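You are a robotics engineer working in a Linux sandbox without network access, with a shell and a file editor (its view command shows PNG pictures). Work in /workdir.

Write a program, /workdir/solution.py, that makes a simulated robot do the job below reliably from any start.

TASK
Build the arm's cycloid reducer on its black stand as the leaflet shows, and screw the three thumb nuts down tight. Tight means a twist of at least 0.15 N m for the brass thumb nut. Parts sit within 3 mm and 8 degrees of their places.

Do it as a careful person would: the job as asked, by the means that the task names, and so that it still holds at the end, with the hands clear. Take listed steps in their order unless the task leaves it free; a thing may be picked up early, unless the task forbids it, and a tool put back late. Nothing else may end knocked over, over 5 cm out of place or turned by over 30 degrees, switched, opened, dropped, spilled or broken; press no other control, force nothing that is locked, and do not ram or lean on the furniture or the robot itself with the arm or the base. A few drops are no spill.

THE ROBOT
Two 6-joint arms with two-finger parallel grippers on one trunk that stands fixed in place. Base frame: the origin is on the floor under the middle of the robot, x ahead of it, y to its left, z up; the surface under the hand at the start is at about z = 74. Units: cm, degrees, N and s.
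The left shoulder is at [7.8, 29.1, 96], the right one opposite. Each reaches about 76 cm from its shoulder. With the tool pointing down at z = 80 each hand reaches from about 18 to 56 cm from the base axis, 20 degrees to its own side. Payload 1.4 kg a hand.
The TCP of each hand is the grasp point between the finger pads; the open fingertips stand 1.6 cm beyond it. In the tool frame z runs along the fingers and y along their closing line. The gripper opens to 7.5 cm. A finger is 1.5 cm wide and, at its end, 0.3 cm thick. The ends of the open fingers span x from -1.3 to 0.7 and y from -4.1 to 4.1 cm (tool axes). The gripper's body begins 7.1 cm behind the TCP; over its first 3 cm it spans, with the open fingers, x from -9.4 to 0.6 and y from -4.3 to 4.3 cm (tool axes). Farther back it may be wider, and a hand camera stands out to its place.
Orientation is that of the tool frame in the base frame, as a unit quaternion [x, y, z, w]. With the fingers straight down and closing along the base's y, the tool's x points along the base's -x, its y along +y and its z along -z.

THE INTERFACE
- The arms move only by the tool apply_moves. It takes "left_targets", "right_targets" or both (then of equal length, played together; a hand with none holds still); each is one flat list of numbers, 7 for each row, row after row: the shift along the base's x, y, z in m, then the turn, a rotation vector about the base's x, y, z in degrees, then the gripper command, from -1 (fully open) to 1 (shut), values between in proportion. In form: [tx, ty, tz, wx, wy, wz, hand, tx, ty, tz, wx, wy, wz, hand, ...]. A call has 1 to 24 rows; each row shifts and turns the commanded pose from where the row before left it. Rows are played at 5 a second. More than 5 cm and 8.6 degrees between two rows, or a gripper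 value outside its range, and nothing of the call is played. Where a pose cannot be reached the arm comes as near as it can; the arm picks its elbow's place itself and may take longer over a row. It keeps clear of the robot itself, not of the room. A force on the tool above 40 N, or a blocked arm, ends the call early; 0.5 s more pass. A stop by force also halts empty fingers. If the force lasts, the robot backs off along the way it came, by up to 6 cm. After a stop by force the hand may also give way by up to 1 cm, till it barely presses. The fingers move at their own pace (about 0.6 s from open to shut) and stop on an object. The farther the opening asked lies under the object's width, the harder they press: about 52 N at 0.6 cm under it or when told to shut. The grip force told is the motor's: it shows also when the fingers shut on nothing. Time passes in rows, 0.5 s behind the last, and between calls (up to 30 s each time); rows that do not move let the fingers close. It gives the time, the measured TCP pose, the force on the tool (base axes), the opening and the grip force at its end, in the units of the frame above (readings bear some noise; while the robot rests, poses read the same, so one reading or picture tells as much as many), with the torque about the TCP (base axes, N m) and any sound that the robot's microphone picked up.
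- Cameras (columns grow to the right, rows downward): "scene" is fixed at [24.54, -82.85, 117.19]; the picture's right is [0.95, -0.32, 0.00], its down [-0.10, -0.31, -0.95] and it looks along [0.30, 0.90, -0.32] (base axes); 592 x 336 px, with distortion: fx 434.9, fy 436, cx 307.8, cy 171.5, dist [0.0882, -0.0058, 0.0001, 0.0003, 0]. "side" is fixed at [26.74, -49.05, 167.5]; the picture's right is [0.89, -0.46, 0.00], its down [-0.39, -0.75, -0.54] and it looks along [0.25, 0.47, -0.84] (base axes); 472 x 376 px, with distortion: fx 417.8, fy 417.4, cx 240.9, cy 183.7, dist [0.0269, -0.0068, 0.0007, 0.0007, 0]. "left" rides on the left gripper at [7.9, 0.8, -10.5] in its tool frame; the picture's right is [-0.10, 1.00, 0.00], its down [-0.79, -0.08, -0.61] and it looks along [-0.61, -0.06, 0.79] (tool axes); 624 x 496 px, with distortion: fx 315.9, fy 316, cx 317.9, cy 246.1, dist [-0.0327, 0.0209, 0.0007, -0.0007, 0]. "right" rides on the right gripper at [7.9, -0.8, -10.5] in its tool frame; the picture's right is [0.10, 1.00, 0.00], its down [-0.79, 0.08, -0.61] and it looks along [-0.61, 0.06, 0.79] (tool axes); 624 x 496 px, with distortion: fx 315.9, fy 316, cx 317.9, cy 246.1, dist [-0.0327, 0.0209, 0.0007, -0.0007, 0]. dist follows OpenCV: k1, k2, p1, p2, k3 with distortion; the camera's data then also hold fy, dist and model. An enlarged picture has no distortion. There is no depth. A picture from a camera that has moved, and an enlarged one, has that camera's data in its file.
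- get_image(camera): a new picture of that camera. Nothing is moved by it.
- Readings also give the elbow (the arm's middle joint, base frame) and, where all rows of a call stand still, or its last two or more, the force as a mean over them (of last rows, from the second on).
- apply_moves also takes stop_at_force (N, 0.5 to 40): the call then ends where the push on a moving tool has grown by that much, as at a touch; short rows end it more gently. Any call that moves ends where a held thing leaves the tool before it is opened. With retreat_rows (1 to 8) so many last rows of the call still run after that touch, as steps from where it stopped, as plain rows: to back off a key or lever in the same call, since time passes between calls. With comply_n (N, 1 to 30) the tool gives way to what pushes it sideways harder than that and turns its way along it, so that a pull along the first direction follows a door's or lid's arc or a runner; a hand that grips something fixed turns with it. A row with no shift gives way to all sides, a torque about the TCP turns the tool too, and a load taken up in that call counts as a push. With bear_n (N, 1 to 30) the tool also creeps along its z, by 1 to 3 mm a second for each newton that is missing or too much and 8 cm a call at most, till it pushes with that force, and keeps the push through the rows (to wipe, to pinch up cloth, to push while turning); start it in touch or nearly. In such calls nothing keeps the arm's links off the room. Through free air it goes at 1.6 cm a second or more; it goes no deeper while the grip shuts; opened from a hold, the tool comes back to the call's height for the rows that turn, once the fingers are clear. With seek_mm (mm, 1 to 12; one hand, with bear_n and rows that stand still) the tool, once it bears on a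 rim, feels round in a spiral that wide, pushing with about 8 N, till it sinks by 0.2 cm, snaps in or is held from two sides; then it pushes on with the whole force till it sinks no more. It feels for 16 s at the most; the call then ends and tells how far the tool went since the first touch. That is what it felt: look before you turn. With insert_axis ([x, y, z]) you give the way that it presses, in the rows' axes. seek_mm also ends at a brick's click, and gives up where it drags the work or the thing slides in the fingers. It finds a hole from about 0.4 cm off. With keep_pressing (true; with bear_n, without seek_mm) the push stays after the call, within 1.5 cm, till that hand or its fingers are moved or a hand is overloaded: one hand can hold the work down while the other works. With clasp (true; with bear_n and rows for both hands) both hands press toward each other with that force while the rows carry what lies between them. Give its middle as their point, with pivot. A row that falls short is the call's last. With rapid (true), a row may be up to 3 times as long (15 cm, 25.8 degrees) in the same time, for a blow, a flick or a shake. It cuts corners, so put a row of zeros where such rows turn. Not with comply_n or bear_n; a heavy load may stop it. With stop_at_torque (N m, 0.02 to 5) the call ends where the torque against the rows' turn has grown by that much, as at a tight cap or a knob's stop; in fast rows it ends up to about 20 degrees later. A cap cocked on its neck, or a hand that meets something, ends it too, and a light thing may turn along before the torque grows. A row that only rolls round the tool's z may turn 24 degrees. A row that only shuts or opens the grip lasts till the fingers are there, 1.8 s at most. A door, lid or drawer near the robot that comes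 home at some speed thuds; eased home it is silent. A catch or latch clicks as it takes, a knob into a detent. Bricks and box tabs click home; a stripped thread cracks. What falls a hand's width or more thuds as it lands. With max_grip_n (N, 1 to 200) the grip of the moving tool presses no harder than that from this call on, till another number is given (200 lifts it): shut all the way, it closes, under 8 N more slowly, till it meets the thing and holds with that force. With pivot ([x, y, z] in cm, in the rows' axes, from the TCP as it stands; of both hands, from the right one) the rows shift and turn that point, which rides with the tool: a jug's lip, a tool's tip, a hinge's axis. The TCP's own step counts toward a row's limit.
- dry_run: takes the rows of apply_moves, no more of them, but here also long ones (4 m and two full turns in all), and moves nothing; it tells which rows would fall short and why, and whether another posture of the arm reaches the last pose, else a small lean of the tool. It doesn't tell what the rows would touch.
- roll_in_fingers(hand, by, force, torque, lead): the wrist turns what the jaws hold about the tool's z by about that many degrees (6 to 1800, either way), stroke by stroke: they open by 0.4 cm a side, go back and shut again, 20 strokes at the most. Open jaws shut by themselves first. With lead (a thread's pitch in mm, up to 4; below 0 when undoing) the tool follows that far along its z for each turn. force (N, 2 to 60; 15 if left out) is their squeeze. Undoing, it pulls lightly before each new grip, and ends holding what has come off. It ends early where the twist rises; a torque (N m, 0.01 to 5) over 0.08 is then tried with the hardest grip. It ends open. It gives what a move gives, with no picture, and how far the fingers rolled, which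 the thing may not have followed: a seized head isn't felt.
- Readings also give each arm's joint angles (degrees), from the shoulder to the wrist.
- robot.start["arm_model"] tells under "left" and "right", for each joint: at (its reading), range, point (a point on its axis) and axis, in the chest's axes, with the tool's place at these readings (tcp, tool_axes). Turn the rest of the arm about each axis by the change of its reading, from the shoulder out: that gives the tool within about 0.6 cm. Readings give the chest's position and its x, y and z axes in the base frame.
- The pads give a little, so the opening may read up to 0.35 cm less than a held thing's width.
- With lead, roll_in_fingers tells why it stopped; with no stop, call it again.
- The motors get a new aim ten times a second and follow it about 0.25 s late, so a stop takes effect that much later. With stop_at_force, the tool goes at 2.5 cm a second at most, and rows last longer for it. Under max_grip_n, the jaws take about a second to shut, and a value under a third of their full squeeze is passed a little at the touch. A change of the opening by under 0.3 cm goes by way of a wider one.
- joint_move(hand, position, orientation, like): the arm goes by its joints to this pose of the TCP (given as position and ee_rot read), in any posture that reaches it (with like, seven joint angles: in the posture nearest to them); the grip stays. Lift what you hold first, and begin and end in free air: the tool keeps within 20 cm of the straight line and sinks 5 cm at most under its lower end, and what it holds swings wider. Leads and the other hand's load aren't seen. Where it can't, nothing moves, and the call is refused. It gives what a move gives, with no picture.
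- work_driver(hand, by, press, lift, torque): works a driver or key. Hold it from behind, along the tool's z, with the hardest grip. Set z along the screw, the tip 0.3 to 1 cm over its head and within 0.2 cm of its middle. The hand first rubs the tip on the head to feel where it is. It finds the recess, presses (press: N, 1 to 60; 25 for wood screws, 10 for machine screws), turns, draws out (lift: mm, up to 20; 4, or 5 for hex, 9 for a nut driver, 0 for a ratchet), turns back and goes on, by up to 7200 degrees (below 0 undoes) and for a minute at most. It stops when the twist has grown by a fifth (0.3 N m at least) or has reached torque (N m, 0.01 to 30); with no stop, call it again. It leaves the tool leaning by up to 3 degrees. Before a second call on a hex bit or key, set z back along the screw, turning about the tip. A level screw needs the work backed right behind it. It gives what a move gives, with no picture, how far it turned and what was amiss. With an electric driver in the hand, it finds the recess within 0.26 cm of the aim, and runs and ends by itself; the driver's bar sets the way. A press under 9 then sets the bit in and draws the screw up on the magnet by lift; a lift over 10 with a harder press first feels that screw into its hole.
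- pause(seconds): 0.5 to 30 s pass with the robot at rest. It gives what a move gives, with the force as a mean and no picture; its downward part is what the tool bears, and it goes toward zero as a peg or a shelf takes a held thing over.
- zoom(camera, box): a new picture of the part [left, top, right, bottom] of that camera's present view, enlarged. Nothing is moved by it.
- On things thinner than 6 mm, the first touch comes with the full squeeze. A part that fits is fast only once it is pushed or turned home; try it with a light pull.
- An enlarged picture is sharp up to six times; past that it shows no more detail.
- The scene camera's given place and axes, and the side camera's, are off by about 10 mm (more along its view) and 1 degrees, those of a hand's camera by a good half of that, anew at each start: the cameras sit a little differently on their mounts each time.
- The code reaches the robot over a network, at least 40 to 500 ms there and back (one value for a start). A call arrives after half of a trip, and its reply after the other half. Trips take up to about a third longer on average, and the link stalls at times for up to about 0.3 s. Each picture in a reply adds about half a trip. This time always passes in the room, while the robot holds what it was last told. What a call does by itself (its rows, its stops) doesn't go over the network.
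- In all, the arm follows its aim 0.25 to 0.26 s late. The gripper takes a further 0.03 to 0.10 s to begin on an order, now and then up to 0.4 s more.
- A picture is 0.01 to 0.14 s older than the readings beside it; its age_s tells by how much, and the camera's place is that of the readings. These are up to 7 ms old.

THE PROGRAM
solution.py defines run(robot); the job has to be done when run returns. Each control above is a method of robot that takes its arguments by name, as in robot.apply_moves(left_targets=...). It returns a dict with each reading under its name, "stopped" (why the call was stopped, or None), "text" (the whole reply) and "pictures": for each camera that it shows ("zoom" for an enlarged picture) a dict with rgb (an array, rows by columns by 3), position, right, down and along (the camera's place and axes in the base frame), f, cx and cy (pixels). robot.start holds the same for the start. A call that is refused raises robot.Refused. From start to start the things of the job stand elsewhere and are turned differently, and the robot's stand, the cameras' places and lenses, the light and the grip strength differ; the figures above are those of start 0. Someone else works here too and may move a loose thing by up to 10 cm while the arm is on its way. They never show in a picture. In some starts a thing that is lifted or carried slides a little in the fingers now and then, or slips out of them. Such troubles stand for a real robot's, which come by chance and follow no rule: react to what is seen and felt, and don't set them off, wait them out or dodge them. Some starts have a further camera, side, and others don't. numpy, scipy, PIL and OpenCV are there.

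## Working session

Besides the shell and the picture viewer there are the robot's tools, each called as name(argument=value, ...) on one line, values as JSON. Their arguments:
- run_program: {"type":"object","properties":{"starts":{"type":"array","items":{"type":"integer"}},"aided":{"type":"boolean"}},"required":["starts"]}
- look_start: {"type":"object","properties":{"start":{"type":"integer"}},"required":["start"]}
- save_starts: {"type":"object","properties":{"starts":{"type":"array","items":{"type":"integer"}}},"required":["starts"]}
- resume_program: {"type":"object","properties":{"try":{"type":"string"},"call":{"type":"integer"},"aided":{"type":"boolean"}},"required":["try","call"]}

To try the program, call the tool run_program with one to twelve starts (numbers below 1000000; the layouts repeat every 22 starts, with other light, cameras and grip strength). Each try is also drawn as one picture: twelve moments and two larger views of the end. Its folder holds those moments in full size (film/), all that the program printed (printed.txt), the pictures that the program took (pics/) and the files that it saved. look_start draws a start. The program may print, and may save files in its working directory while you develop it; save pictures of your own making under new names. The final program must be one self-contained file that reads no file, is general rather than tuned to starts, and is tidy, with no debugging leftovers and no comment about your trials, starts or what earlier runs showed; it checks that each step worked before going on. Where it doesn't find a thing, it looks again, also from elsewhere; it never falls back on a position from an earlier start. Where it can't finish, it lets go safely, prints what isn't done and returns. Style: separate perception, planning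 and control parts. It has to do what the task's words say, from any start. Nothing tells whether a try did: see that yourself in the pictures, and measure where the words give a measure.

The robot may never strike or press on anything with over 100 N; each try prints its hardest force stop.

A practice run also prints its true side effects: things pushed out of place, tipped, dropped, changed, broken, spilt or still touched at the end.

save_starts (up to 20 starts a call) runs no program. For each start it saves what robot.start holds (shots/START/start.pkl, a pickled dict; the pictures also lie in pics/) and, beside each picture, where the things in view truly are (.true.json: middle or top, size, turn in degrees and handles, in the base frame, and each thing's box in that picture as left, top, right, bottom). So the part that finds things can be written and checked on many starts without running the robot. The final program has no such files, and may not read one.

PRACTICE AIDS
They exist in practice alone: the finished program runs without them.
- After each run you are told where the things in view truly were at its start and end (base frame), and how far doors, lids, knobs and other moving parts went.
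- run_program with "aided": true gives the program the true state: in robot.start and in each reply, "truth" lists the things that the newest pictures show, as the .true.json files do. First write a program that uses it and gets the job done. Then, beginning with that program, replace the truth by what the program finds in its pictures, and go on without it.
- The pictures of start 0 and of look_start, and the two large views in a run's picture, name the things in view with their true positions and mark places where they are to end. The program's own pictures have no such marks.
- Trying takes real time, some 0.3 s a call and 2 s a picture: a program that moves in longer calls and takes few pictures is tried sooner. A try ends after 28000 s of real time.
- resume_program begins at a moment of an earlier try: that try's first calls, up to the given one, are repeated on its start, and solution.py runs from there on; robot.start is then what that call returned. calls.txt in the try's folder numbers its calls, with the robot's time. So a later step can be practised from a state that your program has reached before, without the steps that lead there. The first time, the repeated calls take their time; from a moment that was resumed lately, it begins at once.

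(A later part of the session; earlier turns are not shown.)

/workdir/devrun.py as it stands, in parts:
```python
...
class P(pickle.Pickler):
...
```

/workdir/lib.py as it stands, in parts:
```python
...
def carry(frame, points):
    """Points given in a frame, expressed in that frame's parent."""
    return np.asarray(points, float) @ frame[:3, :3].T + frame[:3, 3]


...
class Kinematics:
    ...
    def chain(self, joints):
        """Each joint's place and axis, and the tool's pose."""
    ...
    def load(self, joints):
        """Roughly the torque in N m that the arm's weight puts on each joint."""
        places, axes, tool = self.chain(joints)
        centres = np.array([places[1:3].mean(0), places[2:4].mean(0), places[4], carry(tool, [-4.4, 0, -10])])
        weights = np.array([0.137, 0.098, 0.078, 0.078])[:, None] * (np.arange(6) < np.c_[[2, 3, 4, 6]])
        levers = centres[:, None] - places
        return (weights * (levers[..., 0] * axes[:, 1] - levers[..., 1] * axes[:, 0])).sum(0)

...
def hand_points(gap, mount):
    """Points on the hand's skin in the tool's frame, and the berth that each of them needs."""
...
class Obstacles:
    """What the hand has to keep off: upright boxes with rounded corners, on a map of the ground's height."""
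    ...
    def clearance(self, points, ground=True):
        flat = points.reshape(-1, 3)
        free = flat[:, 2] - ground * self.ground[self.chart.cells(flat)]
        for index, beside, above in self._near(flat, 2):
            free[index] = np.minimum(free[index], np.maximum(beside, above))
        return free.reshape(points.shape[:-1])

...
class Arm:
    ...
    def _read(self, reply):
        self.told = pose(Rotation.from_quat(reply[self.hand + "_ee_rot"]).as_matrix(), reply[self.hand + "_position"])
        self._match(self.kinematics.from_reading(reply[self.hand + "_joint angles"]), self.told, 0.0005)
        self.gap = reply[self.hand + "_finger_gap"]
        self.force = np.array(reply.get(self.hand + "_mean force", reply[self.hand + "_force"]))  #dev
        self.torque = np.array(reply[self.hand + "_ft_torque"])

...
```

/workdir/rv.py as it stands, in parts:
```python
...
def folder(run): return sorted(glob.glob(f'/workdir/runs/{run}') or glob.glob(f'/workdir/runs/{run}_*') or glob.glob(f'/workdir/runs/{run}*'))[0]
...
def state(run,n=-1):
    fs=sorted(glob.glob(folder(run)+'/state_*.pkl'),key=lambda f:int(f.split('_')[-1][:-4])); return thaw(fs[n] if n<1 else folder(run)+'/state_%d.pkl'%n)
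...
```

```bash
cd /workdir; cat lay.py t34.py t37.py t38.py; ls runs | tail -20
```

```text
"""layouts for offline planning"""
from rv import *
import lib
ST={5:(48.3,6),10:(48.3,6.2),11:(52.9,1.1),13:(48.2,6.1),15:(48.4,5.9),17:(48.2,6.3),18:(52.7,-3.9),21:(53.4,1.2)}
NU={5:[(62.5,-6.7),(36.5,11.7),(22.2,-25)],10:[(35,5.5),(33.7,-15.7),(27.5,-9.5)],11:[(68.7,15),(70,5.2),(56,-30.7)],13:[(53.2,-31),(45.5,-32),(27,-5.7)],15:[(58,-15.7),(50.7,-16),(28.5,-3)],17:[(68.2,13),(31.2,-8.5)],18:[(71.7,.2),(55,-25),(35.5,-21.7)],21:[(74,5),(55.5,-18.5),(25.7,-8.7)],14:[(70.7,3.9)],8:[(64.9,-7.7)]}
SP={11:[(68.2,-3.2)],9:[(74,-11.7)],10:[(70.7,-23)],21:[(69.5,-26)],17:[(67,-3.2),(63.5,-10.7)],13:[(67,-8.2)]}
def layout(s):
    sc=Scene(); sc.ground[:]=74; sc.bare[:]=(sc.chart.places[...,0]>20)&(sc.chart.places[...,0]<74)
    extra=[(NUT,p) for p in NU.get(s,[])]+[(SPACER,p) for p in SP.get(s,[])]
    if s in ST: sc.stand=upright((*ST[s],80.2))
    else:
        o=state(('014_start%d' if s in(2,3) else '017_start%d')%s,0).scene; sc.stand=o.stand; extra+=[(p.kind,p.foot[:2]) for p in o.loose if p.kind in(NUT,SPACER)]
        if s not in (1,9,7): sc.ground=o.ground
    sc.set_gear(-np.pi/2)
    for t in truth(s):
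        k=[k for k in KINDS if k.name in t['name'] or k is COVER and 'cover' in t['name']]
        if not k: continue
        k=k[0]; c=np.array(t['centre'],float)
        f=upright(c,t['yaw']*DEG)@(pose(turn(EY*np.pi/2),-EX*k.height/2) if t['tilt']>45 else upright(-EZ*k.height/2))
        if all(length(p.centre-c)>1 for p in sc.loose): sc.loose.append(Part(k,f,1))
    for k,p in extra:
        if all(length(q.foot[:2]-p)>2.5 for q in sc.loose) and sc.missing(k)>0: sc.loose.append(Part(k,upright((*p,74)),1))
    return sc
MODELS={h:ArmModel(h) for h in HANDS}
def review(s,limit=6):
    sc=layout(s); out=[]
    while open_seats(sc):
        seat=open_seats(sc)[0]; n=seat.kind.name.split()[-1][:4]
        if sc.spare(seat.kind):
            p=plan_carry(MODELS,sc,sc.spare(seat.kind),seat); sc.loose.remove(p.part); at='(%.0f,%.0f)'%tuple(p.part.foot[:2])
            if not p.hand: out.append(n+at+' NONE')
            elif p.cost>limit or p.pull is not None: out.append('%s%s %s%s %.1f t%.0f e%.0f'%(n,at,p.hand[0],'R'*(p.spot is not None)+'D'*(p.pull is not None),p.cost,np.arccos(-p.grasp[2,2])/DEG,MODELS[p.hand].rough_joints(p.grasp)[2]/DEG))
        else: out.append(n+'?')
        sc.seat(Part(seat.kind,seat.frame))
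    print(s,' | '.join(out),flush=True)
if __name__=='__main__':
    lib.note=lambda *a:None
    for s in map(int,sys.argv[1:]): review(s)
from lay import *
lib.note=lambda *a:None
CASES=[(14,NUT,(72,6)),(21,ROLLER,(64,7)),(21,NUT,(74,5)),(18,NUT,(72,0)),(8,NUT,(65,-8)),(0,NUT,(63,2)),(0,ROLLER,(59,-2)),(10,SMALL_BEARING,(59,10)),(20,ROLLER,(59,1)),(8,FLANGE,(75,-8)),(9,SPACER,(74,-12)),(9,NUT,(64,2)),(11,NUT,(70,5))]
def case(s,kind,at):
    sc=layout(s); part=min(sc.spare(kind),key=lambda p:length(p.foot[:2]-at))
    while True:
        seat=open_seats(sc)[0]; sp=[p for p in sc.spare(seat.kind) if p is not part]
        if seat.kind is kind and not sp: return sc,part
        if sp: sc.loose.remove(sp[0])
        sc.seat(Part(seat.kind,seat.frame))
if __name__=='__main__':
  for c in CASES:
    sc,part=case(*c); k=part.kind; ob=Obstacles(sc,part); out=[]
    for h,m in MODELS.items():
        most=(7.5-k.width)/2-.6
        for a in (0,most,-most):
            T=grasps(part)@upright(a*EY); gap=7.5 if a else opening_for(k); co=posture_costs(m,T,ob,gap); i=np.unravel_index(co.argmin(),co.shape)
            if co.min()<60:
                P,b=hand_points(gap,m.mount); cl=ob.clearance(swept(T[i],P)); j=(b-cl).argmax()
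                out.append((co.min(),'%s a%.1f %.1f t%.0f e%.0f clr %.1f at %s'%(h[0],a,co.min(),TILTS[i[0]]/DEG,m.rough_joints(T[i])[2]/DEG,cl[j],P[j].round().astype(int)),a))
    print(c[0],k.name,part.foot[:2].round(1),'\n    ',' | '.join([o[1] for o in sorted(out) if not o[2]][:1]+[o[1] for o in sorted(out) if o[2]][:1]))
from t34 import *
import time
CASES.append((9,DISC,(72,0)))
for c in [CASES[int(i)] for i in sys.argv[1:]]:
    sc,part=case(*c); k=part.kind; ob=Obstacles(sc,part); t=time.time()
    pc=min(grasp_costs(m,part,ob,opening_for(k)).min() for m in MODELS.values())
    p=plan_drag(MODELS,sc,part); m=MODELS[p.hand]; P,b=hand_points(0,m.mount)
    end=min(grasp_costs(m,Part(k,shifted(part.frame,p.pull)),ob,opening_for(k)).min() for m in MODELS.values())
    cl=[(ob.clearance(swept(upright(s*p.pull)@p.grasp,P))+(P[:,2]>1)).min().round(2) for s in(0,.5,1)]
    eye=(shifted(p.grasp,3.4*EZ)@m.mount)[:3,3]; rim=part.foot+k.height*EZ+k.radius*toward(YAWS); vis=1-sc.assembly().hides(carry(inverse(sc.stand),rim),carry(inverse(sc.stand),eye),0).mean()
    print(c[0],k.name,'pinch %.1f drag %.1f end %.1f'%(pc,p.cost,end),p.hand,p.pull.round(1),(m.rough_joints(p.grasp)/DEG).round(),np.array(cl),'vis %.2f'%vis,'%.0fs'%(time.time()-t),flush=True)
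    if c[0] in (8,14):
      for h,m in MODELS.items():
        for sg in (1,-1):
          mid=np.r_[sc.stand[:2,3],74]; pl=mid+13*toward(heading(mid-m.kinematics.base)); co,T=viewpoint(m,ob,pl,30,tilt=20*DEG,roll=90*DEG*m.kinematics.side*sg); print('    view',h,sg,'%.1f'%co,(T@m.mount)[:3,3].round())
from rv import *
ims=[]
for run in sys.argv[1:]:
    ks=[k for k in kept(run) if k['label'] in('inspect','dragged')][:4]
    ims+=[show(k,.5) for k in ks]
save('a',grid(ims,4))
017_start12
017_start14
017_start16
017_start19
017_start20
017_start4
017_start6
017_start7
017_start8
017_start9
018_start10
018_start14
018_start18
018_start21
018_start8
018_start9
019_start14
019_start21
019_start8
019_start9
```

```bash
cd /workdir; cat nv.sh; for s in 9 21; do grep -n -A12 "plan drag" runs/019_start$s/notes.txt | cut -c1-230 | head -30; echo; done
```

```text
#!/bin/bash
# nv.sh run pattern [width]
grep -E "$2" $(ls -d /workdir/runs/$1 /workdir/runs/$1_* 2>/dev/null | head -1)/notes.txt | cut -d' ' -f2- | sed -E 's/([0-9]\.[0-9][0-9])[0-9]/\1/g; s/-?0\.00\b/0/g; s/\b0\././g; s/  +/ /g' | cut -c1-${3:-150}
92:c90 p42 t185 plan drag lobed disc (72.621 1.265 74) 1.534 left (-3.127 2.494 0)
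93-c91 p42 t206   glide right 22 miss (-0.248 0.579 -0.246 -0.631 0.112 -0.329) (-0.122 0.401 0.187) F (2.7 -1.9 2.3)
94-c93 p42 t213   glide left 28 miss (0.163 0.756 -0.487 -0.406 -0.301 -0.171) (-0.137 -0.044 0.409) F (1.4 -0.4 1.5)
95-c94 p43 t213 inspect lobed disc 0.776 604 (72.206 0.926 73.76) (0.152 -0.558)
96-c94 p43 t213 pick lobed disc left moved (-0.953 0.12 0) 0.000 joints (-24.747 76.909 -40.293 -7.496 -0.804 25.753)
97-c95 p43 t217   glide left 4 miss (0.074 0.216 -0.152 0.012 -0.274 0.21) (-0.013 -0.022 0.146) F (0.4 0.7 0.1)
98-c96 p43 t218   glide left 3 miss (-0.231 -0.148 0.384 0.011 0.223 0.116) (0.198 0.136 0.101) F (-12.9 5.8 3.9)
99-c97 p43 t219   glide left 3 miss (0.089 0.067 -0.734 0.094 -0.175 0.017) (-0.283 0.069 -0.417) F (6.6 -3.2 -2.4)
100-c98 p43 t220   press 2 miss (-0.055 0.157 -0.03) F (-5.8 3.1 4.5) lag (0.128 2.203 -0.831 1.246 -0.332 -0.037)
101-c99 p43 t223   press 2.500 miss (-0.209 -0.676 -0.004) F (5.6 -5.1 -0.5) lag (0.727 0.336 0.851 2.313 0.156 0.02)
102-c101 p44 t224   glide left 4 miss (0.021 -0.487 0.575 -0.708 0.044 -0.003) (-0.049 -0.017 -0.37) F (1.7 -1.1 -1.7)
103-c103 p44 t232   glide left 26 miss (-0.183 -0.125 -0.119 -0.276 -0.602 -0.068) (-0.322 0.032 -0.12) F (2.6 1.6 0.1)
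104-c105 p44 t239   glide right 29 miss (0.092 -0.44 0.724 0.181 0.005 0.244) (0.316 0.078 0.053) F (-8.1 -4.8 -1.1)
--
108:c106 p45 t239 plan drag lobed disc (72.492 1.094 74) 1.521 left (-3.127 2.494 0)
109-c108 p45 t261   glide right 29 miss (-0.013 0.231 -0.231 -0.064 -0.065 0.08) (-0.06 0.12 0.017) F (4.1 -2.9 0.6)
110-c110 p45 t269   glide left 29 miss (0.364 -0.318 0.494 -0.356 -0.484 0.043) (-0.111 -0.285 -0.119) F (-4.2 1.8 1.6)
111-c111 p46 t269 inspect lobed disc 0.764 604 (72.238 1.029 73.794) (0.144 -0.588)
112-c111 p46 t269 pick lobed disc left moved (-0.775 0.353 0) 0.000 joints (-24.918 76.74 -39.933 -7.685 -0.799 25.749)
113-c112 p46 t271   glide left 4 miss (-0.043 0.015 0.25 -0.373 0.044 -0.027) (0.032 0.031 0.077) F (6.4 -3.9 0)
114-c113 p46 t273   glide left 3 miss (0.071 0.065 -0.467 0.149 0.144 0.044) (-0.184 -0.059 -0.217) F (1.6 -1.4 2.2)
115-c114 p46 t274   glide left 3 miss (-0.12 0.02 -0.304 -0.461 -0.071 -0.026) (-0.167 0.262 -0.342) F (-5.8 1.7 1.9)
116-c115 p46 t275   press 2 miss (-0.101 -0.247 -0.079) F (-2.4 1.3 3) lag (-0.148 1.807 -0.175 1.08 -0.178 -0.226)
117-c116 p46 t277   press 2.500 miss (-0.156 -0.585 -0.041) F (5.9 -3.9 -0.5) lag (0.643 0.233 1.27 1.671 0.128 -0.128)
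118-c118 p47 t279   glide left 4 miss (0.025 -0.045 -0.581 -0.044 0.015 -0.013) (-0.302 0.102 -0.466) F (4.4 -1.9 -2.4)
119-c120 p47 t287   glide left 26 miss (0.135 0.37 -0.476 -0.117 -0.594 0.239) (-0.213 -0.168 -0.021) F (1.5 3.4 0.4)
120-c122 p47 t294   glide right 29 miss (-0.129 -0.271 0.766 -0.253 0.201 -0.154) (0.1 0.145 0.172) F (-1.2 -1.1 1.2)
--
124:c123 p48 t294 plan drag lobed disc (72.39 1.166 74) 1.478 left (-3.127 2.494 0)
125-c125 p48 t318   glide right 29 miss (-0.11 0.361 -0.442 0.087 0.014 -0.22) (-0.031 0.174 -0.009) F (2.5 -3.5 1.3)

102:c99 p46 t205 plan drag brass thumb nut (75.176 5.4 74) 2.517 left (-1.736 3.604 0)
103-c100 p46 t222   glide right 22 miss (-0.187 0.261 -0.203 -0.073 0.213 -0.196) (-0.025 0.137 0.043) F (3.6 -3.7 1.2)
104-c102 p46 t229   glide left 27 miss (0.165 -0.606 1.523 -0.713 0.122 -0.051) (0.119 -0.299 0.186) F (-4.3 1.8 2.1)
105-c103 p47 t229 inspect brass thumb nut 0.546 192 (75.198 5.301 73.988) (-0.15 -0.048)
106-c103 p47 t229 pick brass thumb nut left moved (0.003 -0.069 0) 0.000 joints (-19.435 84.799 -51.049 -6.071 -15.384 46.648)
107-c104 p47 t231   glide left 4 miss (-0.131 -0.094 -0.048 -0.394 -0.21 0.112) (-0.058 0.255 -0.302) F (-8.2 3.1 3.2)
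108-c105 p47 t232   glide left 3 miss (0.157 -0.063 0.127 -0.026 -0.022 -0.195) (-0.036 -0.181 0.021) F (-9 2.6 1.9)
109-c106 p47 t234   press 2 miss (0.13 0.09 -0.148) F (-6.9 2.1 3.4) lag (0.144 1.224 0.901 0.715 -0.037 -0.438)
110-c107 p47 t236   press 2.500 miss (-0.392 -0.786 -0.323) F (7.5 -4.1 -0.1) lag (0.879 0.242 0.728 2.001 0.17 -0.674)
111-c109 p48 t238   glide left 4 miss (0.042 -0.661 0.315 -0.356 -0.094 -0.06) (-0.133 0.018 -0.674) F (4.6 -1.5 -2.2)
112-c111 p48 t246   glide left 27 miss (0.188 -0.238 -0.018 0.154 0.009 0.218) (0.143 -0.013 -0.132) F (2.6 2.3 1.8)
113-c113 p48 t254   glide right 30 miss (-0.226 -0.128 0.775 -0.2 0.175 -0.364) (0.028 0.265 0.325) F (-4 -2.6 1)
114-c114 p49 t254 scan (65.97 8.365 74) [[bronze roller (65.357 7.114 74.034) 0.736 False] [small red bearing (69.304 7.332 74.021) 0.592 False]]
--
119:c116 p50 t259 plan drag brass thumb nut (75.364 5.465 74) 2.796 left (-1.736 3.604 0)
120-c117 p50 t276   glide right 19 miss (-0.338 0.661 -0.633 0.199 0.014 -0.117) (0.039 0.28 0.061) F (2.9 -2.9 1.5)
121-c119 p50 t283   glide left 27 miss (0.026 0.316 -0.294 0.36 0.109 -0.14) (0.045 -0.076 0.299) F (-3.2 1.1 1.4)
122-c120 p51 t283 inspect brass thumb nut 0.539 192 (75.325 5.417 74.012) (-0.255 -0.103)
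123-c120 p51 t283 pick brass thumb nut left moved (-0.021 -0.076 0) 0.000 joints (-19.341 85.566 -52.669 -5.221 -15.382 46.647)
124-c121 p51 t284   glide left 4 miss (-0.138 0.358 -1.067 0.252 0.055 -0.066) (-0.155 0.225 -0.29) F (-8.2 3.1 3.7)
125-c122 p51 t286   glide left 3 miss (-0.05 0.278 -0.681 0.197 0.062 -0.066) (-0.093 0.083 -0.11) F (-6.7 2.8 3.3)
126-c123 p51 t287   glide left 3 miss (-0.036 -0.128 -0.158 0.015 0.046 -0.099) (-0.077 0.065 -0.27) F (-10.4 4.8 3.9)
127-c124 p51 t288   press 2 miss (0.012 -0.023 -0.101) F (-0.1 1.1 3.7) lag (-0.159 1.701 -0.012 1.19 0.352 -0.412)
128-c125 p51 t291   press 2.500 miss (-0.265 -0.797 -0.442) F (7.1 -4.7 -0.2) lag (0.874 -0.281 1.911 1.033 0.059 -0.475)
129-c127 p52 t293   glide left 4 miss (0.05 -0.509 0.131 -0.062 -0.001 -0.078) (-0.116 -0.025 -0.523) F (0.9 -1.2 -1.2)
130-c129 p52 t301   glide left 27 miss (0.203 -0.521 0.313 -0.016 -0.097 0.108) (0.161 0.066 -0.135) F (2.9 4.1 1.1)
131-c131 p52 t308   glide right 30 miss (0.039 -1.292 2.573 -1.023 0.019 0.015) (0.362 0.222 0.118) F (-5.6 -3.9 -0.4)
--
137:c134 p54 t314 plan drag brass thumb nut (75.414 5.561 74) 2.836 left (-1.736 3.604 0)
138-c135 p54 t332   glide right 20 miss (-0.039 0.049 -0.211 0.115 0.234 -0.214) (-0.046 0.014 -0.068) F (2.1 -3.2 1.2)
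```

```bash
cd /workdir; sed -n '140,360p' src/36_detect.py; cat rv.py
```

```text
    return fit


def fit_part(view, kind, frame, slack, others=(), tilt=1 * DEG, depth=None):
    """Fits a part that lies within slack of the pose, however it is turned about its axis."""
    distance = length(frame[:3, 3] - view.eye)
    scale = view.focus / distance
    shrink = int(np.clip(round(scale / 35), 1, 3))
    depth = slack if depth is None else depth
    steps = int(depth * scale * min(kind.radius, 3) / distance / shrink + 0.5)
    offsets = np.linspace(-depth, depth, 2 * steps + 1) if steps else [0]
    yaws = np.arange(-4, 5) * 2 * np.pi / 9 / kind.fold if kind.fold and not kind.marks else [0]
    frames = [guess for yaw in yaws for guess in at_depths(view, frame @ upright((0, 0, 0), yaw), offsets)]
    spread = leeway(max(depth, 0.2), tilt, 5 * DEG if kind.fold else 0)
    fit = locate(view, kind.core, frames, slack * scale, spread, others, shrink, keep=3)
    if kind.marks and fit.support > 0.25:
        turned = [refine(view, kind.shape, guess, spread, others)
                  for guess in best_turns(view, kind.marks, fit.frame, 2 * np.pi / kind.fold, others)]
        fit.frame = max(turned, key=lambda other: other.support).frame
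    return fit


def fit_held(view, part, fingers):
    """Fits a part between the fingers, where it may have slid or tipped."""
    fit = fit_part(view, part.kind, part.frame, 0.6, [fingers], tilt=0.1 * DEG)
    centre, axis = upright(part.centre), fingers[1][:3, 1]
    for angle in np.array([0] if fit.support > 0.5 else [0, -15, 15]) * DEG:
        tipped = centre @ pose(turn(axis * angle)) @ inverse(centre) @ part.frame
        other = fit_part(view, part.kind, tipped, 0.9, [fingers], tilt=5 * DEG)
        fit = other if other.support > fit.support + 0.04 else fit
    return fit


class Patch:
    """What a view shows of a level surface, rectified."""

    def __init__(self, view, centre, others, grey, reach=20):
        self.view, self.level, self.others, self.grey = view, centre[2], others, grey
        self.chart = Chart(centre - reach, centre + reach, 0.07)
        pixels = self.chart.pixels(view, self.level)
        self.valid = view.shows(pixels)
        colours = view.colours(pixels)
        self.masks = colour_masks(colours, grey, self.valid)
        self.grain = edge_directions(colours) * self.valid[..., None]

    def circles(self, radius):
        """For each cell, how well edges form a circle around it."""
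        reach = int(radius / self.chart.cell) + 2
        y, x = np.mgrid[-reach:reach + 1, -reach:reach + 1].astype(np.float32)
        ring = np.clip(1 - np.abs(np.hypot(x, y) - radius / self.chart.cell), 0, 1)
        ring /= ring.sum() * np.maximum(x * x + y * y, 1)
        return sum(cv2.filter2D(self.grain[..., index], -1, ring * pattern)
                   for index, pattern in enumerate((x * x - y * y, 2 * x * y)))

    def standing(self, kind):
        """Poses at which a part of this kind may stand."""
        eye = self.view.eye
        growth = (eye[2] - self.level) / (eye[2] - self.level - kind.height)
        inner, outer = np.array(kind.face) * growth
        rims = {CAM: [outer], DISC: [inner]}.get(kind, [inner, outer])
        colour = self.chart.share(self.masks[kind.colour], inner, outer)
        score = np.mean([self.circles(rim) for rim in rims], 0) * np.clip(colour / 0.6, 0, 1)
        return [upright(np.r_[eye[:2] + (self.chart.places[cell] - eye[:2]) / growth, self.level])
                for cell in peaks(score, 0.15, outer / self.chart.cell, kind.count + 3)]

    def blobs(self, colour):
        """Middle and heading of each blob of that colour that is as large as a small part."""
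        mask = cv2.morphologyEx(self.masks[colour].astype(np.uint8), cv2.MORPH_CLOSE, self.chart.annulus(0, 0.3))
        for contour in cv2.findContours(mask, cv2.RETR_EXTERNAL, cv2.CHAIN_APPROX_SIMPLE)[0]:
            if 0.6 < cv2.contourArea(contour) * self.chart.cell ** 2 < 8:
                middle = cv2.minAreaRect(contour)[0]
                yield np.r_[self.chart.low + np.array(middle) * self.chart.cell, self.level]

    def parts(self):
        """The parts that stand or lie in view."""
        view, others, found = self.view, self.others, []
        for kind in KINDS:
            for frame in self.standing(kind):
                fit = fit_part(view, kind, frame, 0.25, others, depth=0.3)
                found.append(Part(kind, fit.frame, fit.support))
        found = distinct(part for part in found if part.support > 0.4 and has_colour(view, part, self.grey))
        for kind in (ROLLER, SPACER):
            for middle in self.blobs(kind.colour):
                centre = view.on_level(view.project(middle), self.level + kind.radius)
                if all(length(part.centre - centre) > part.kind.radius + 0.4 or part.support < 0.55 for part in found):
                    fit = fit_lying(view, kind, centre, 0.5, others)
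                    lying = Part(kind, fit.frame, fit.support)
                    found += [lying] if has_colour(view, lying, self.grey) else []
        return distinct(part for part in found if part.support > 0.45 and top_shown(view, part, others))


def fit_lying(view, kind, centre, slack, others=(), headings=np.arange(0, 180, 7.5) * DEG):
    """Fits a part that lies on its side."""
    frames = [upright(centre, yaw) @ pose(turn(EY * np.pi / 2), -EX * kind.height / 2) for yaw in headings]
    scale = view.focus / length(centre - view.eye)
    shrink = int(np.clip(round(scale / 35), 1, 3))
    guesses = [guess for frame in frames for guess in at_depths(view, frame, np.linspace(-0.7, 0.7, 3) * slack)]
    return locate(view, kind.core, guesses, slack * scale, leeway(slack, (6 * DEG, DEG), 0), others, shrink, keep=3)


def top_shown(view, part, others):
    rim = part.kind.face[1] * toward(np.arange(8) * np.pi / 4) + EZ * part.kind.height
    return view.sees(carry(part.frame, rim), others).all()


def distinct(parts):
    """Of parts that would take the same room, keeps the best supported."""
    kept = []
    for part in sorted(parts, key=lambda part: -part.support - 0.08 * min(part.kind.radius, 2.6)):
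        if all(length((part.centre - other.centre)[:2]) > 0.8 * (part.kind.width + other.kind.width) / 2
               for other in kept):
            kept.append(part)
    return kept


class Scene:
    """All that is known of the table: the stand, the parts on and around it, and the ground between them."""

    def __init__(self):
        self.stand = None
        self.eccentric = self.disc_yaw = None
        self.fitted, self.loose, self.doubtful = [], [], []
        self.shunned = []  # orientations of the hand in which the present step has failed
        self.chart = Chart((-20, -100), (110, 100), 0.4)
        self.seen, self.searched, self.bare, self.covered = np.zeros((4,) + self.chart.places.shape[:2], bool)
        self.map_ground()

    def assembly(self, without=None):
        """The stand's shape with the parts that are on it; their poses are in the stand's frame."""
        shape = stand_shape()
        for part in self.fitted:
            if part is not without:
                shape.add(part.kind.shape, part.frame, edges=part.kind not in GEAR)
        return shape

    def set_gear(self, cam_yaw, disc_yaw=None):
        """Notes how the cam and the disc are turned; left to itself, the disc meshes with the pins."""
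        self.eccentric = ECCENTRICITY * toward(cam_yaw)
        self.disc_yaw = np.pi - cam_yaw / DISC.fold if disc_yaw is None else disc_yaw
        for part in self.fitted:
            if part.kind in GEAR:
                part.frame = upright(self.eccentric, self.disc_yaw if part.kind is DISC else cam_yaw)

    def seat(self, part):
        self.fitted.append(part)
        self.set_gear(heading(self.eccentric), self.disc_yaw)

    def spare(self, kind):
        return [part for part in self.loose if part.kind is kind]

    def missing(self, kind):
        return kind.count - sum(part.kind is kind for part in self.fitted + self.loose)

    def forget(self, place, radius):
        """Has the table round a place searched anew."""
        self.searched &= length(self.chart.places - place[:2]) > radius
        for part in self.loose:
            if length((part.foot - place)[:2]) < radius:
                part.support = 0.3

    def over_stand(self, part):
        return np.abs(carry(inverse(self.stand), part.foot)[:2]).max() < 8.2

    def fixtures(self):
        return [(self.assembly(), self.stand), (Shape().block(box_corners(*BEAM)), np.eye(4))]

    def around(self, part):
        """The things that may hide a loose part."""
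        return self.fixtures() + [(other.kind.shape, other.frame) for other in self.loose
                                  if other is not part and length(other.foot - part.foot) < 12]

    def take_in(self, patch, parts):
        """Notes the parts in a patch of the table, and where something else covers it."""
        explained = np.zeros(patch.valid.shape, np.uint8)
        outlines = [carry(self.stand, box_corners((-9.5, -9.5, -PLATE_HEIGHT), (9.5, 9.5, 1)))]
        for part in self.loose + parts:
            rim = (part.kind.radius + 0.5) * toward(np.arange(12) * np.pi / 6)
            outlines.append(carry(part.frame, np.vstack([rim, rim + EZ * part.kind.height])))
        for points in outlines:
            shadow = patch.view.on_level(patch.view.project(points), TABLE)[:, :2]
            if patch.view.sees(points, ()).any():
                cells = ((shadow - patch.chart.low) / patch.chart.cell).clip(-3000, 3000)
                cv2.fillConvexPoly(explained, cv2.convexHull(cells.astype(np.int32)), 1)
        cells = patch.chart.cells(self.chart.places)
        shown = length(patch.chart.places[cells] - self.chart.places) < 0.1
        shown &= patch.view.sees(self.chart.points(TABLE), patch.others)
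        self.seen |= shown
        self.searched |= self.chart.share(shown & patch.view.sees(self.chart.points(TABLE + 2.5), ()), 0, 1.6) > 0.97
        bare = shown & (patch.chart.share(patch.masks["table"], 0, 0.3)[cells] > 0.8)
        self.bare |= bare
        self.covered |= shown & ~patch.masks["table"][cells] & (explained[cells] == 0)
        self.map_ground()
        empty = self.chart.share(bare, 0, 2) > 0.98
        tray = self.chart.share(self.ground > TABLE, 1.5, 3) > 0.3
        for part in parts:
            part.settle(patch.view.eye, TABLE + TRAY_HEIGHT * tray[self.chart.cells(part.foot)])
        parts = distinct(parts + [part for part in self.loose + self.doubtful if not empty[self.chart.cells(part.foot)]])
        self.doubtful = [part for part in parts if self.beyond[self.chart.cells(part.foot)]]
        self.loose = [part for part in parts if part not in self.doubtful]

    def map_ground(self):
        """Sets the ground's height. An island in the bare table is flat like a tray; what lies beyond may be tall."""
        def opened(mask, radius):
            return cv2.morphologyEx(mask.astype(np.uint8), cv2.MORPH_OPEN, self.chart.annulus(0, radius))

        distances = length(self.chart.places) - (50 if self.stand is None else length(self.stand[:2, 3]))
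        unknown = ~self.seen & (distances > 15)
        _, labels = cv2.connectedComponents(opened((self.seen & ~self.bare & (distances > 0)) | unknown, 5.5))
        self.beyond = (self.chart.share(labels == labels[-1, -1], 0, 2) > 0.01) & ~self.bare
        covered = opened((self.covered & ~self.bare) | unknown, 0.9)
        depth = cv2.distanceTransform(self.beyond.astype(np.uint8), cv2.DIST_L2, 3) * self.chart.cell
        self.ground = TABLE + np.where(self.beyond & ((covered > 0) | (depth > 5)),
                                       np.minimum(6 + 2 * depth, 28), covered * TRAY_HEIGHT)


"""review of a run's kept views"""
from tune import *
from devrun import thaw
import sys
KN={k.name:k for k in KINDS}
def folder(run): return sorted(glob.glob(f'/workdir/runs/{run}') or glob.glob(f'/workdir/runs/{run}_*') or glob.glob(f'/workdir/runs/{run}*'))[0]
def kept(run,label=None):
    d=folder(run); fs=sorted(glob.glob(d+'/pics/*zoom.png'),key=lambda f:int(os.path.basename(f).split('_')[0])); fs=[f for f in fs if not os.path.basename(f).startswith('000')]; out=[]
    with open(d+'/fits.pkl','rb') as f:
        while True:
            try: n,l,foc,c,cam,items=pickle.load(f)
            except EOFError: break
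            if label is None or l.startswith(label): out.append(dict(n=n,label=l,f=foc,cx=c[0],cy=c[1],cam=cam,items=items,file=fs[n-1] if n<=len(fs) else None))
    return out
def vw(k): return View(dict(k,rgb=cv2.imread(k['file'])[...,::-1]),k['cam'])
def shape_of(n):
    if n in KN: return KN[n].shape
    if n.startswith('fingers'): return finger_shape(float(n[7:]))
    return {'stand':stand_shape(),'shaft':shaft_shape()}.get(n)
def show(k,size=1.0,marks=True):
    v=vw(k); im=draw(v,[(shape_of(n),f) for n,f in k['items'] if shape_of(n) and marks])[::-1,::-1]
    im=cv2.resize(im,None,fx=size,fy=size,interpolation=cv2.INTER_AREA); cv2.putText(im,'p%d %s'%(k['n'],k['label']),(3,12),0,.4,(255,0,255),1); return im
def state(run,n=-1):
    fs=sorted(glob.glob(folder(run)+'/state_*.pkl'),key=lambda f:int(f.split('_')[-1][:-4])); return thaw(fs[n] if n<1 else folder(run)+'/state_%d.pkl'%n)
if __name__=='__main__':
    run,what=sys.argv[1:3]; size=float(sys.argv[3]) if len(sys.argv)>3 else .5
    ks=list({k['n']:k for k in kept(run) if str(k['n']) in what.split(',')}.values()) if what[0].isdigit() else kept(run,what)
    save('a',grid([show(k,size,len(sys.argv)<5) for k in ks],min(len(ks),int(2.6/size))))
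```

```bash
cd /workdir; cat > t39.py <<'E'
from rv import *
for run,calls in (('019_start9',(97,98,99,115,116)),('019_start21',(105,106,107,124,125))):
    job=state(run,0); sc=job.scene; arm=job.arms['left']; m=arm.model
    L=[]
    with open(folder(run)+'/log.pkl','rb') as f:
        while True:
            try: L.append(pickle.load(f))
            except EOFError: break
    for c in calls:
        arm._read(L[c][2]); T=arm.tool; P,b=hand_points(0,m.mount); W=carry(T,P); ob=Obstacles(sc); cl=ob.clearance(W)
        pl=m.kinematics.chain(arm.joints+m.errors[:6])[0]
        far=P[:,2]<-4.9; j=np.where(far)[0][cl[far].argmin()]
        print(run,c,'tip',carry(T,TIP_CORNERS)[:,2].min().round(2),'tilt %.0f'%(np.arccos(-T[2,2])/DEG),'cam',(T@m.mount)[:3,3].round(1),'min clr %.2f'%cl[j],P[j].round(1),W[j].round(1),'wrist',pl[3].round(),pl[4].round())
E
python t39.py
```

```text
019_start9 97 tip 74.83 tilt 59 cam [59.7 10.9 75.7] min clr 0.73 [  9.7  -0.3 -12.2] [57.1 11.9 74.7] wrist [52.  8. 93.] [58.  6. 89.]
019_start9 98 tip 74.63 tilt 60 cam [60.  11.  75.3] min clr 0.35 [  9.7  -0.3 -12.2] [57.3 12.  74.3] wrist [52.  9. 92.] [58.  6. 89.]
019_start9 99 tip 74.64 tilt 61 cam [56.8 13.  75.1] min clr 0.14 [  9.7  -0.3 -12.2] [54.2 14.1 74.1] wrist [48. 11. 92.] [54.  8. 88.]
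019_start9 115 tip 74.62 tilt 60 cam [60.  10.8 75.3] min clr 0.30 [  9.7  -0.3 -12.2] [57.4 11.8 74.3] wrist [52.  9. 92.] [58.  6. 89.]
019_start9 116 tip 74.58 tilt 61 cam [56.9 12.9 75.1] min clr 0.15 [  9.7  -0.3 -12.2] [54.3 14.  74.2] wrist [49. 11. 92.] [55.  8. 88.]
019_start21 105 tip 75.91 tilt 66 cam [67.6 17.7 76.6] min clr 0.92 [  0.6  -5.  -10. ] [63.8  8.4 77.9] wrist [55. 13. 91.] [62. 11. 88.]
019_start21 106 tip 75.14 tilt 66 cam [67.7 17.9 75.7] min clr 0.45 [ -4.4  -5.  -10. ] [63.3  5.1 80.6] wrist [55. 13. 90.] [62. 11. 87.]
019_start21 107 tip 74.83 tilt 66 cam [65.9 20.9 75.4] min clr 0.02 [ -4.4  -5.  -10. ] [61.2  8.2 80.2] wrist [53. 16. 90.] [60. 14. 87.]
019_start21 124 tip 75.22 tilt 66 cam [67.7 17.9 75.8] min clr 0.49 [ -4.4  -5.  -10. ] [63.3  5.1 80.7] wrist [55. 13. 90.] [62. 11. 87.]
019_start21 125 tip 74.77 tilt 66 cam [65.9 20.9 75.4] min clr 0.05 [ -4.4  -5.  -10. ] [61.3  8.1 80.2] wrist [53. 16. 90.] [60. 14. 87.]
```

```bash
cd /workdir; ls runs/019_start9 runs/019_start9/film; python t38.py 019_start9 019_start21
```

```text
runs/019_start9:
calls.txt
film
film.png
fits.pkl
lib_used.txt
log.pkl
notes.txt
pics
printed.txt
solution.py
state_106.pkl
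state_123.pkl
state_138.pkl
state_154.pkl
state_90.pkl

runs/019_start9/film:
00_0s.png
01_20s.png
02_40s.png
03_63s.png
04_81s.png
05_106s.png
06_133s.png
07_167s.png
08_206s.png
09_272s.png
10_334s.png
11_409s.png
```

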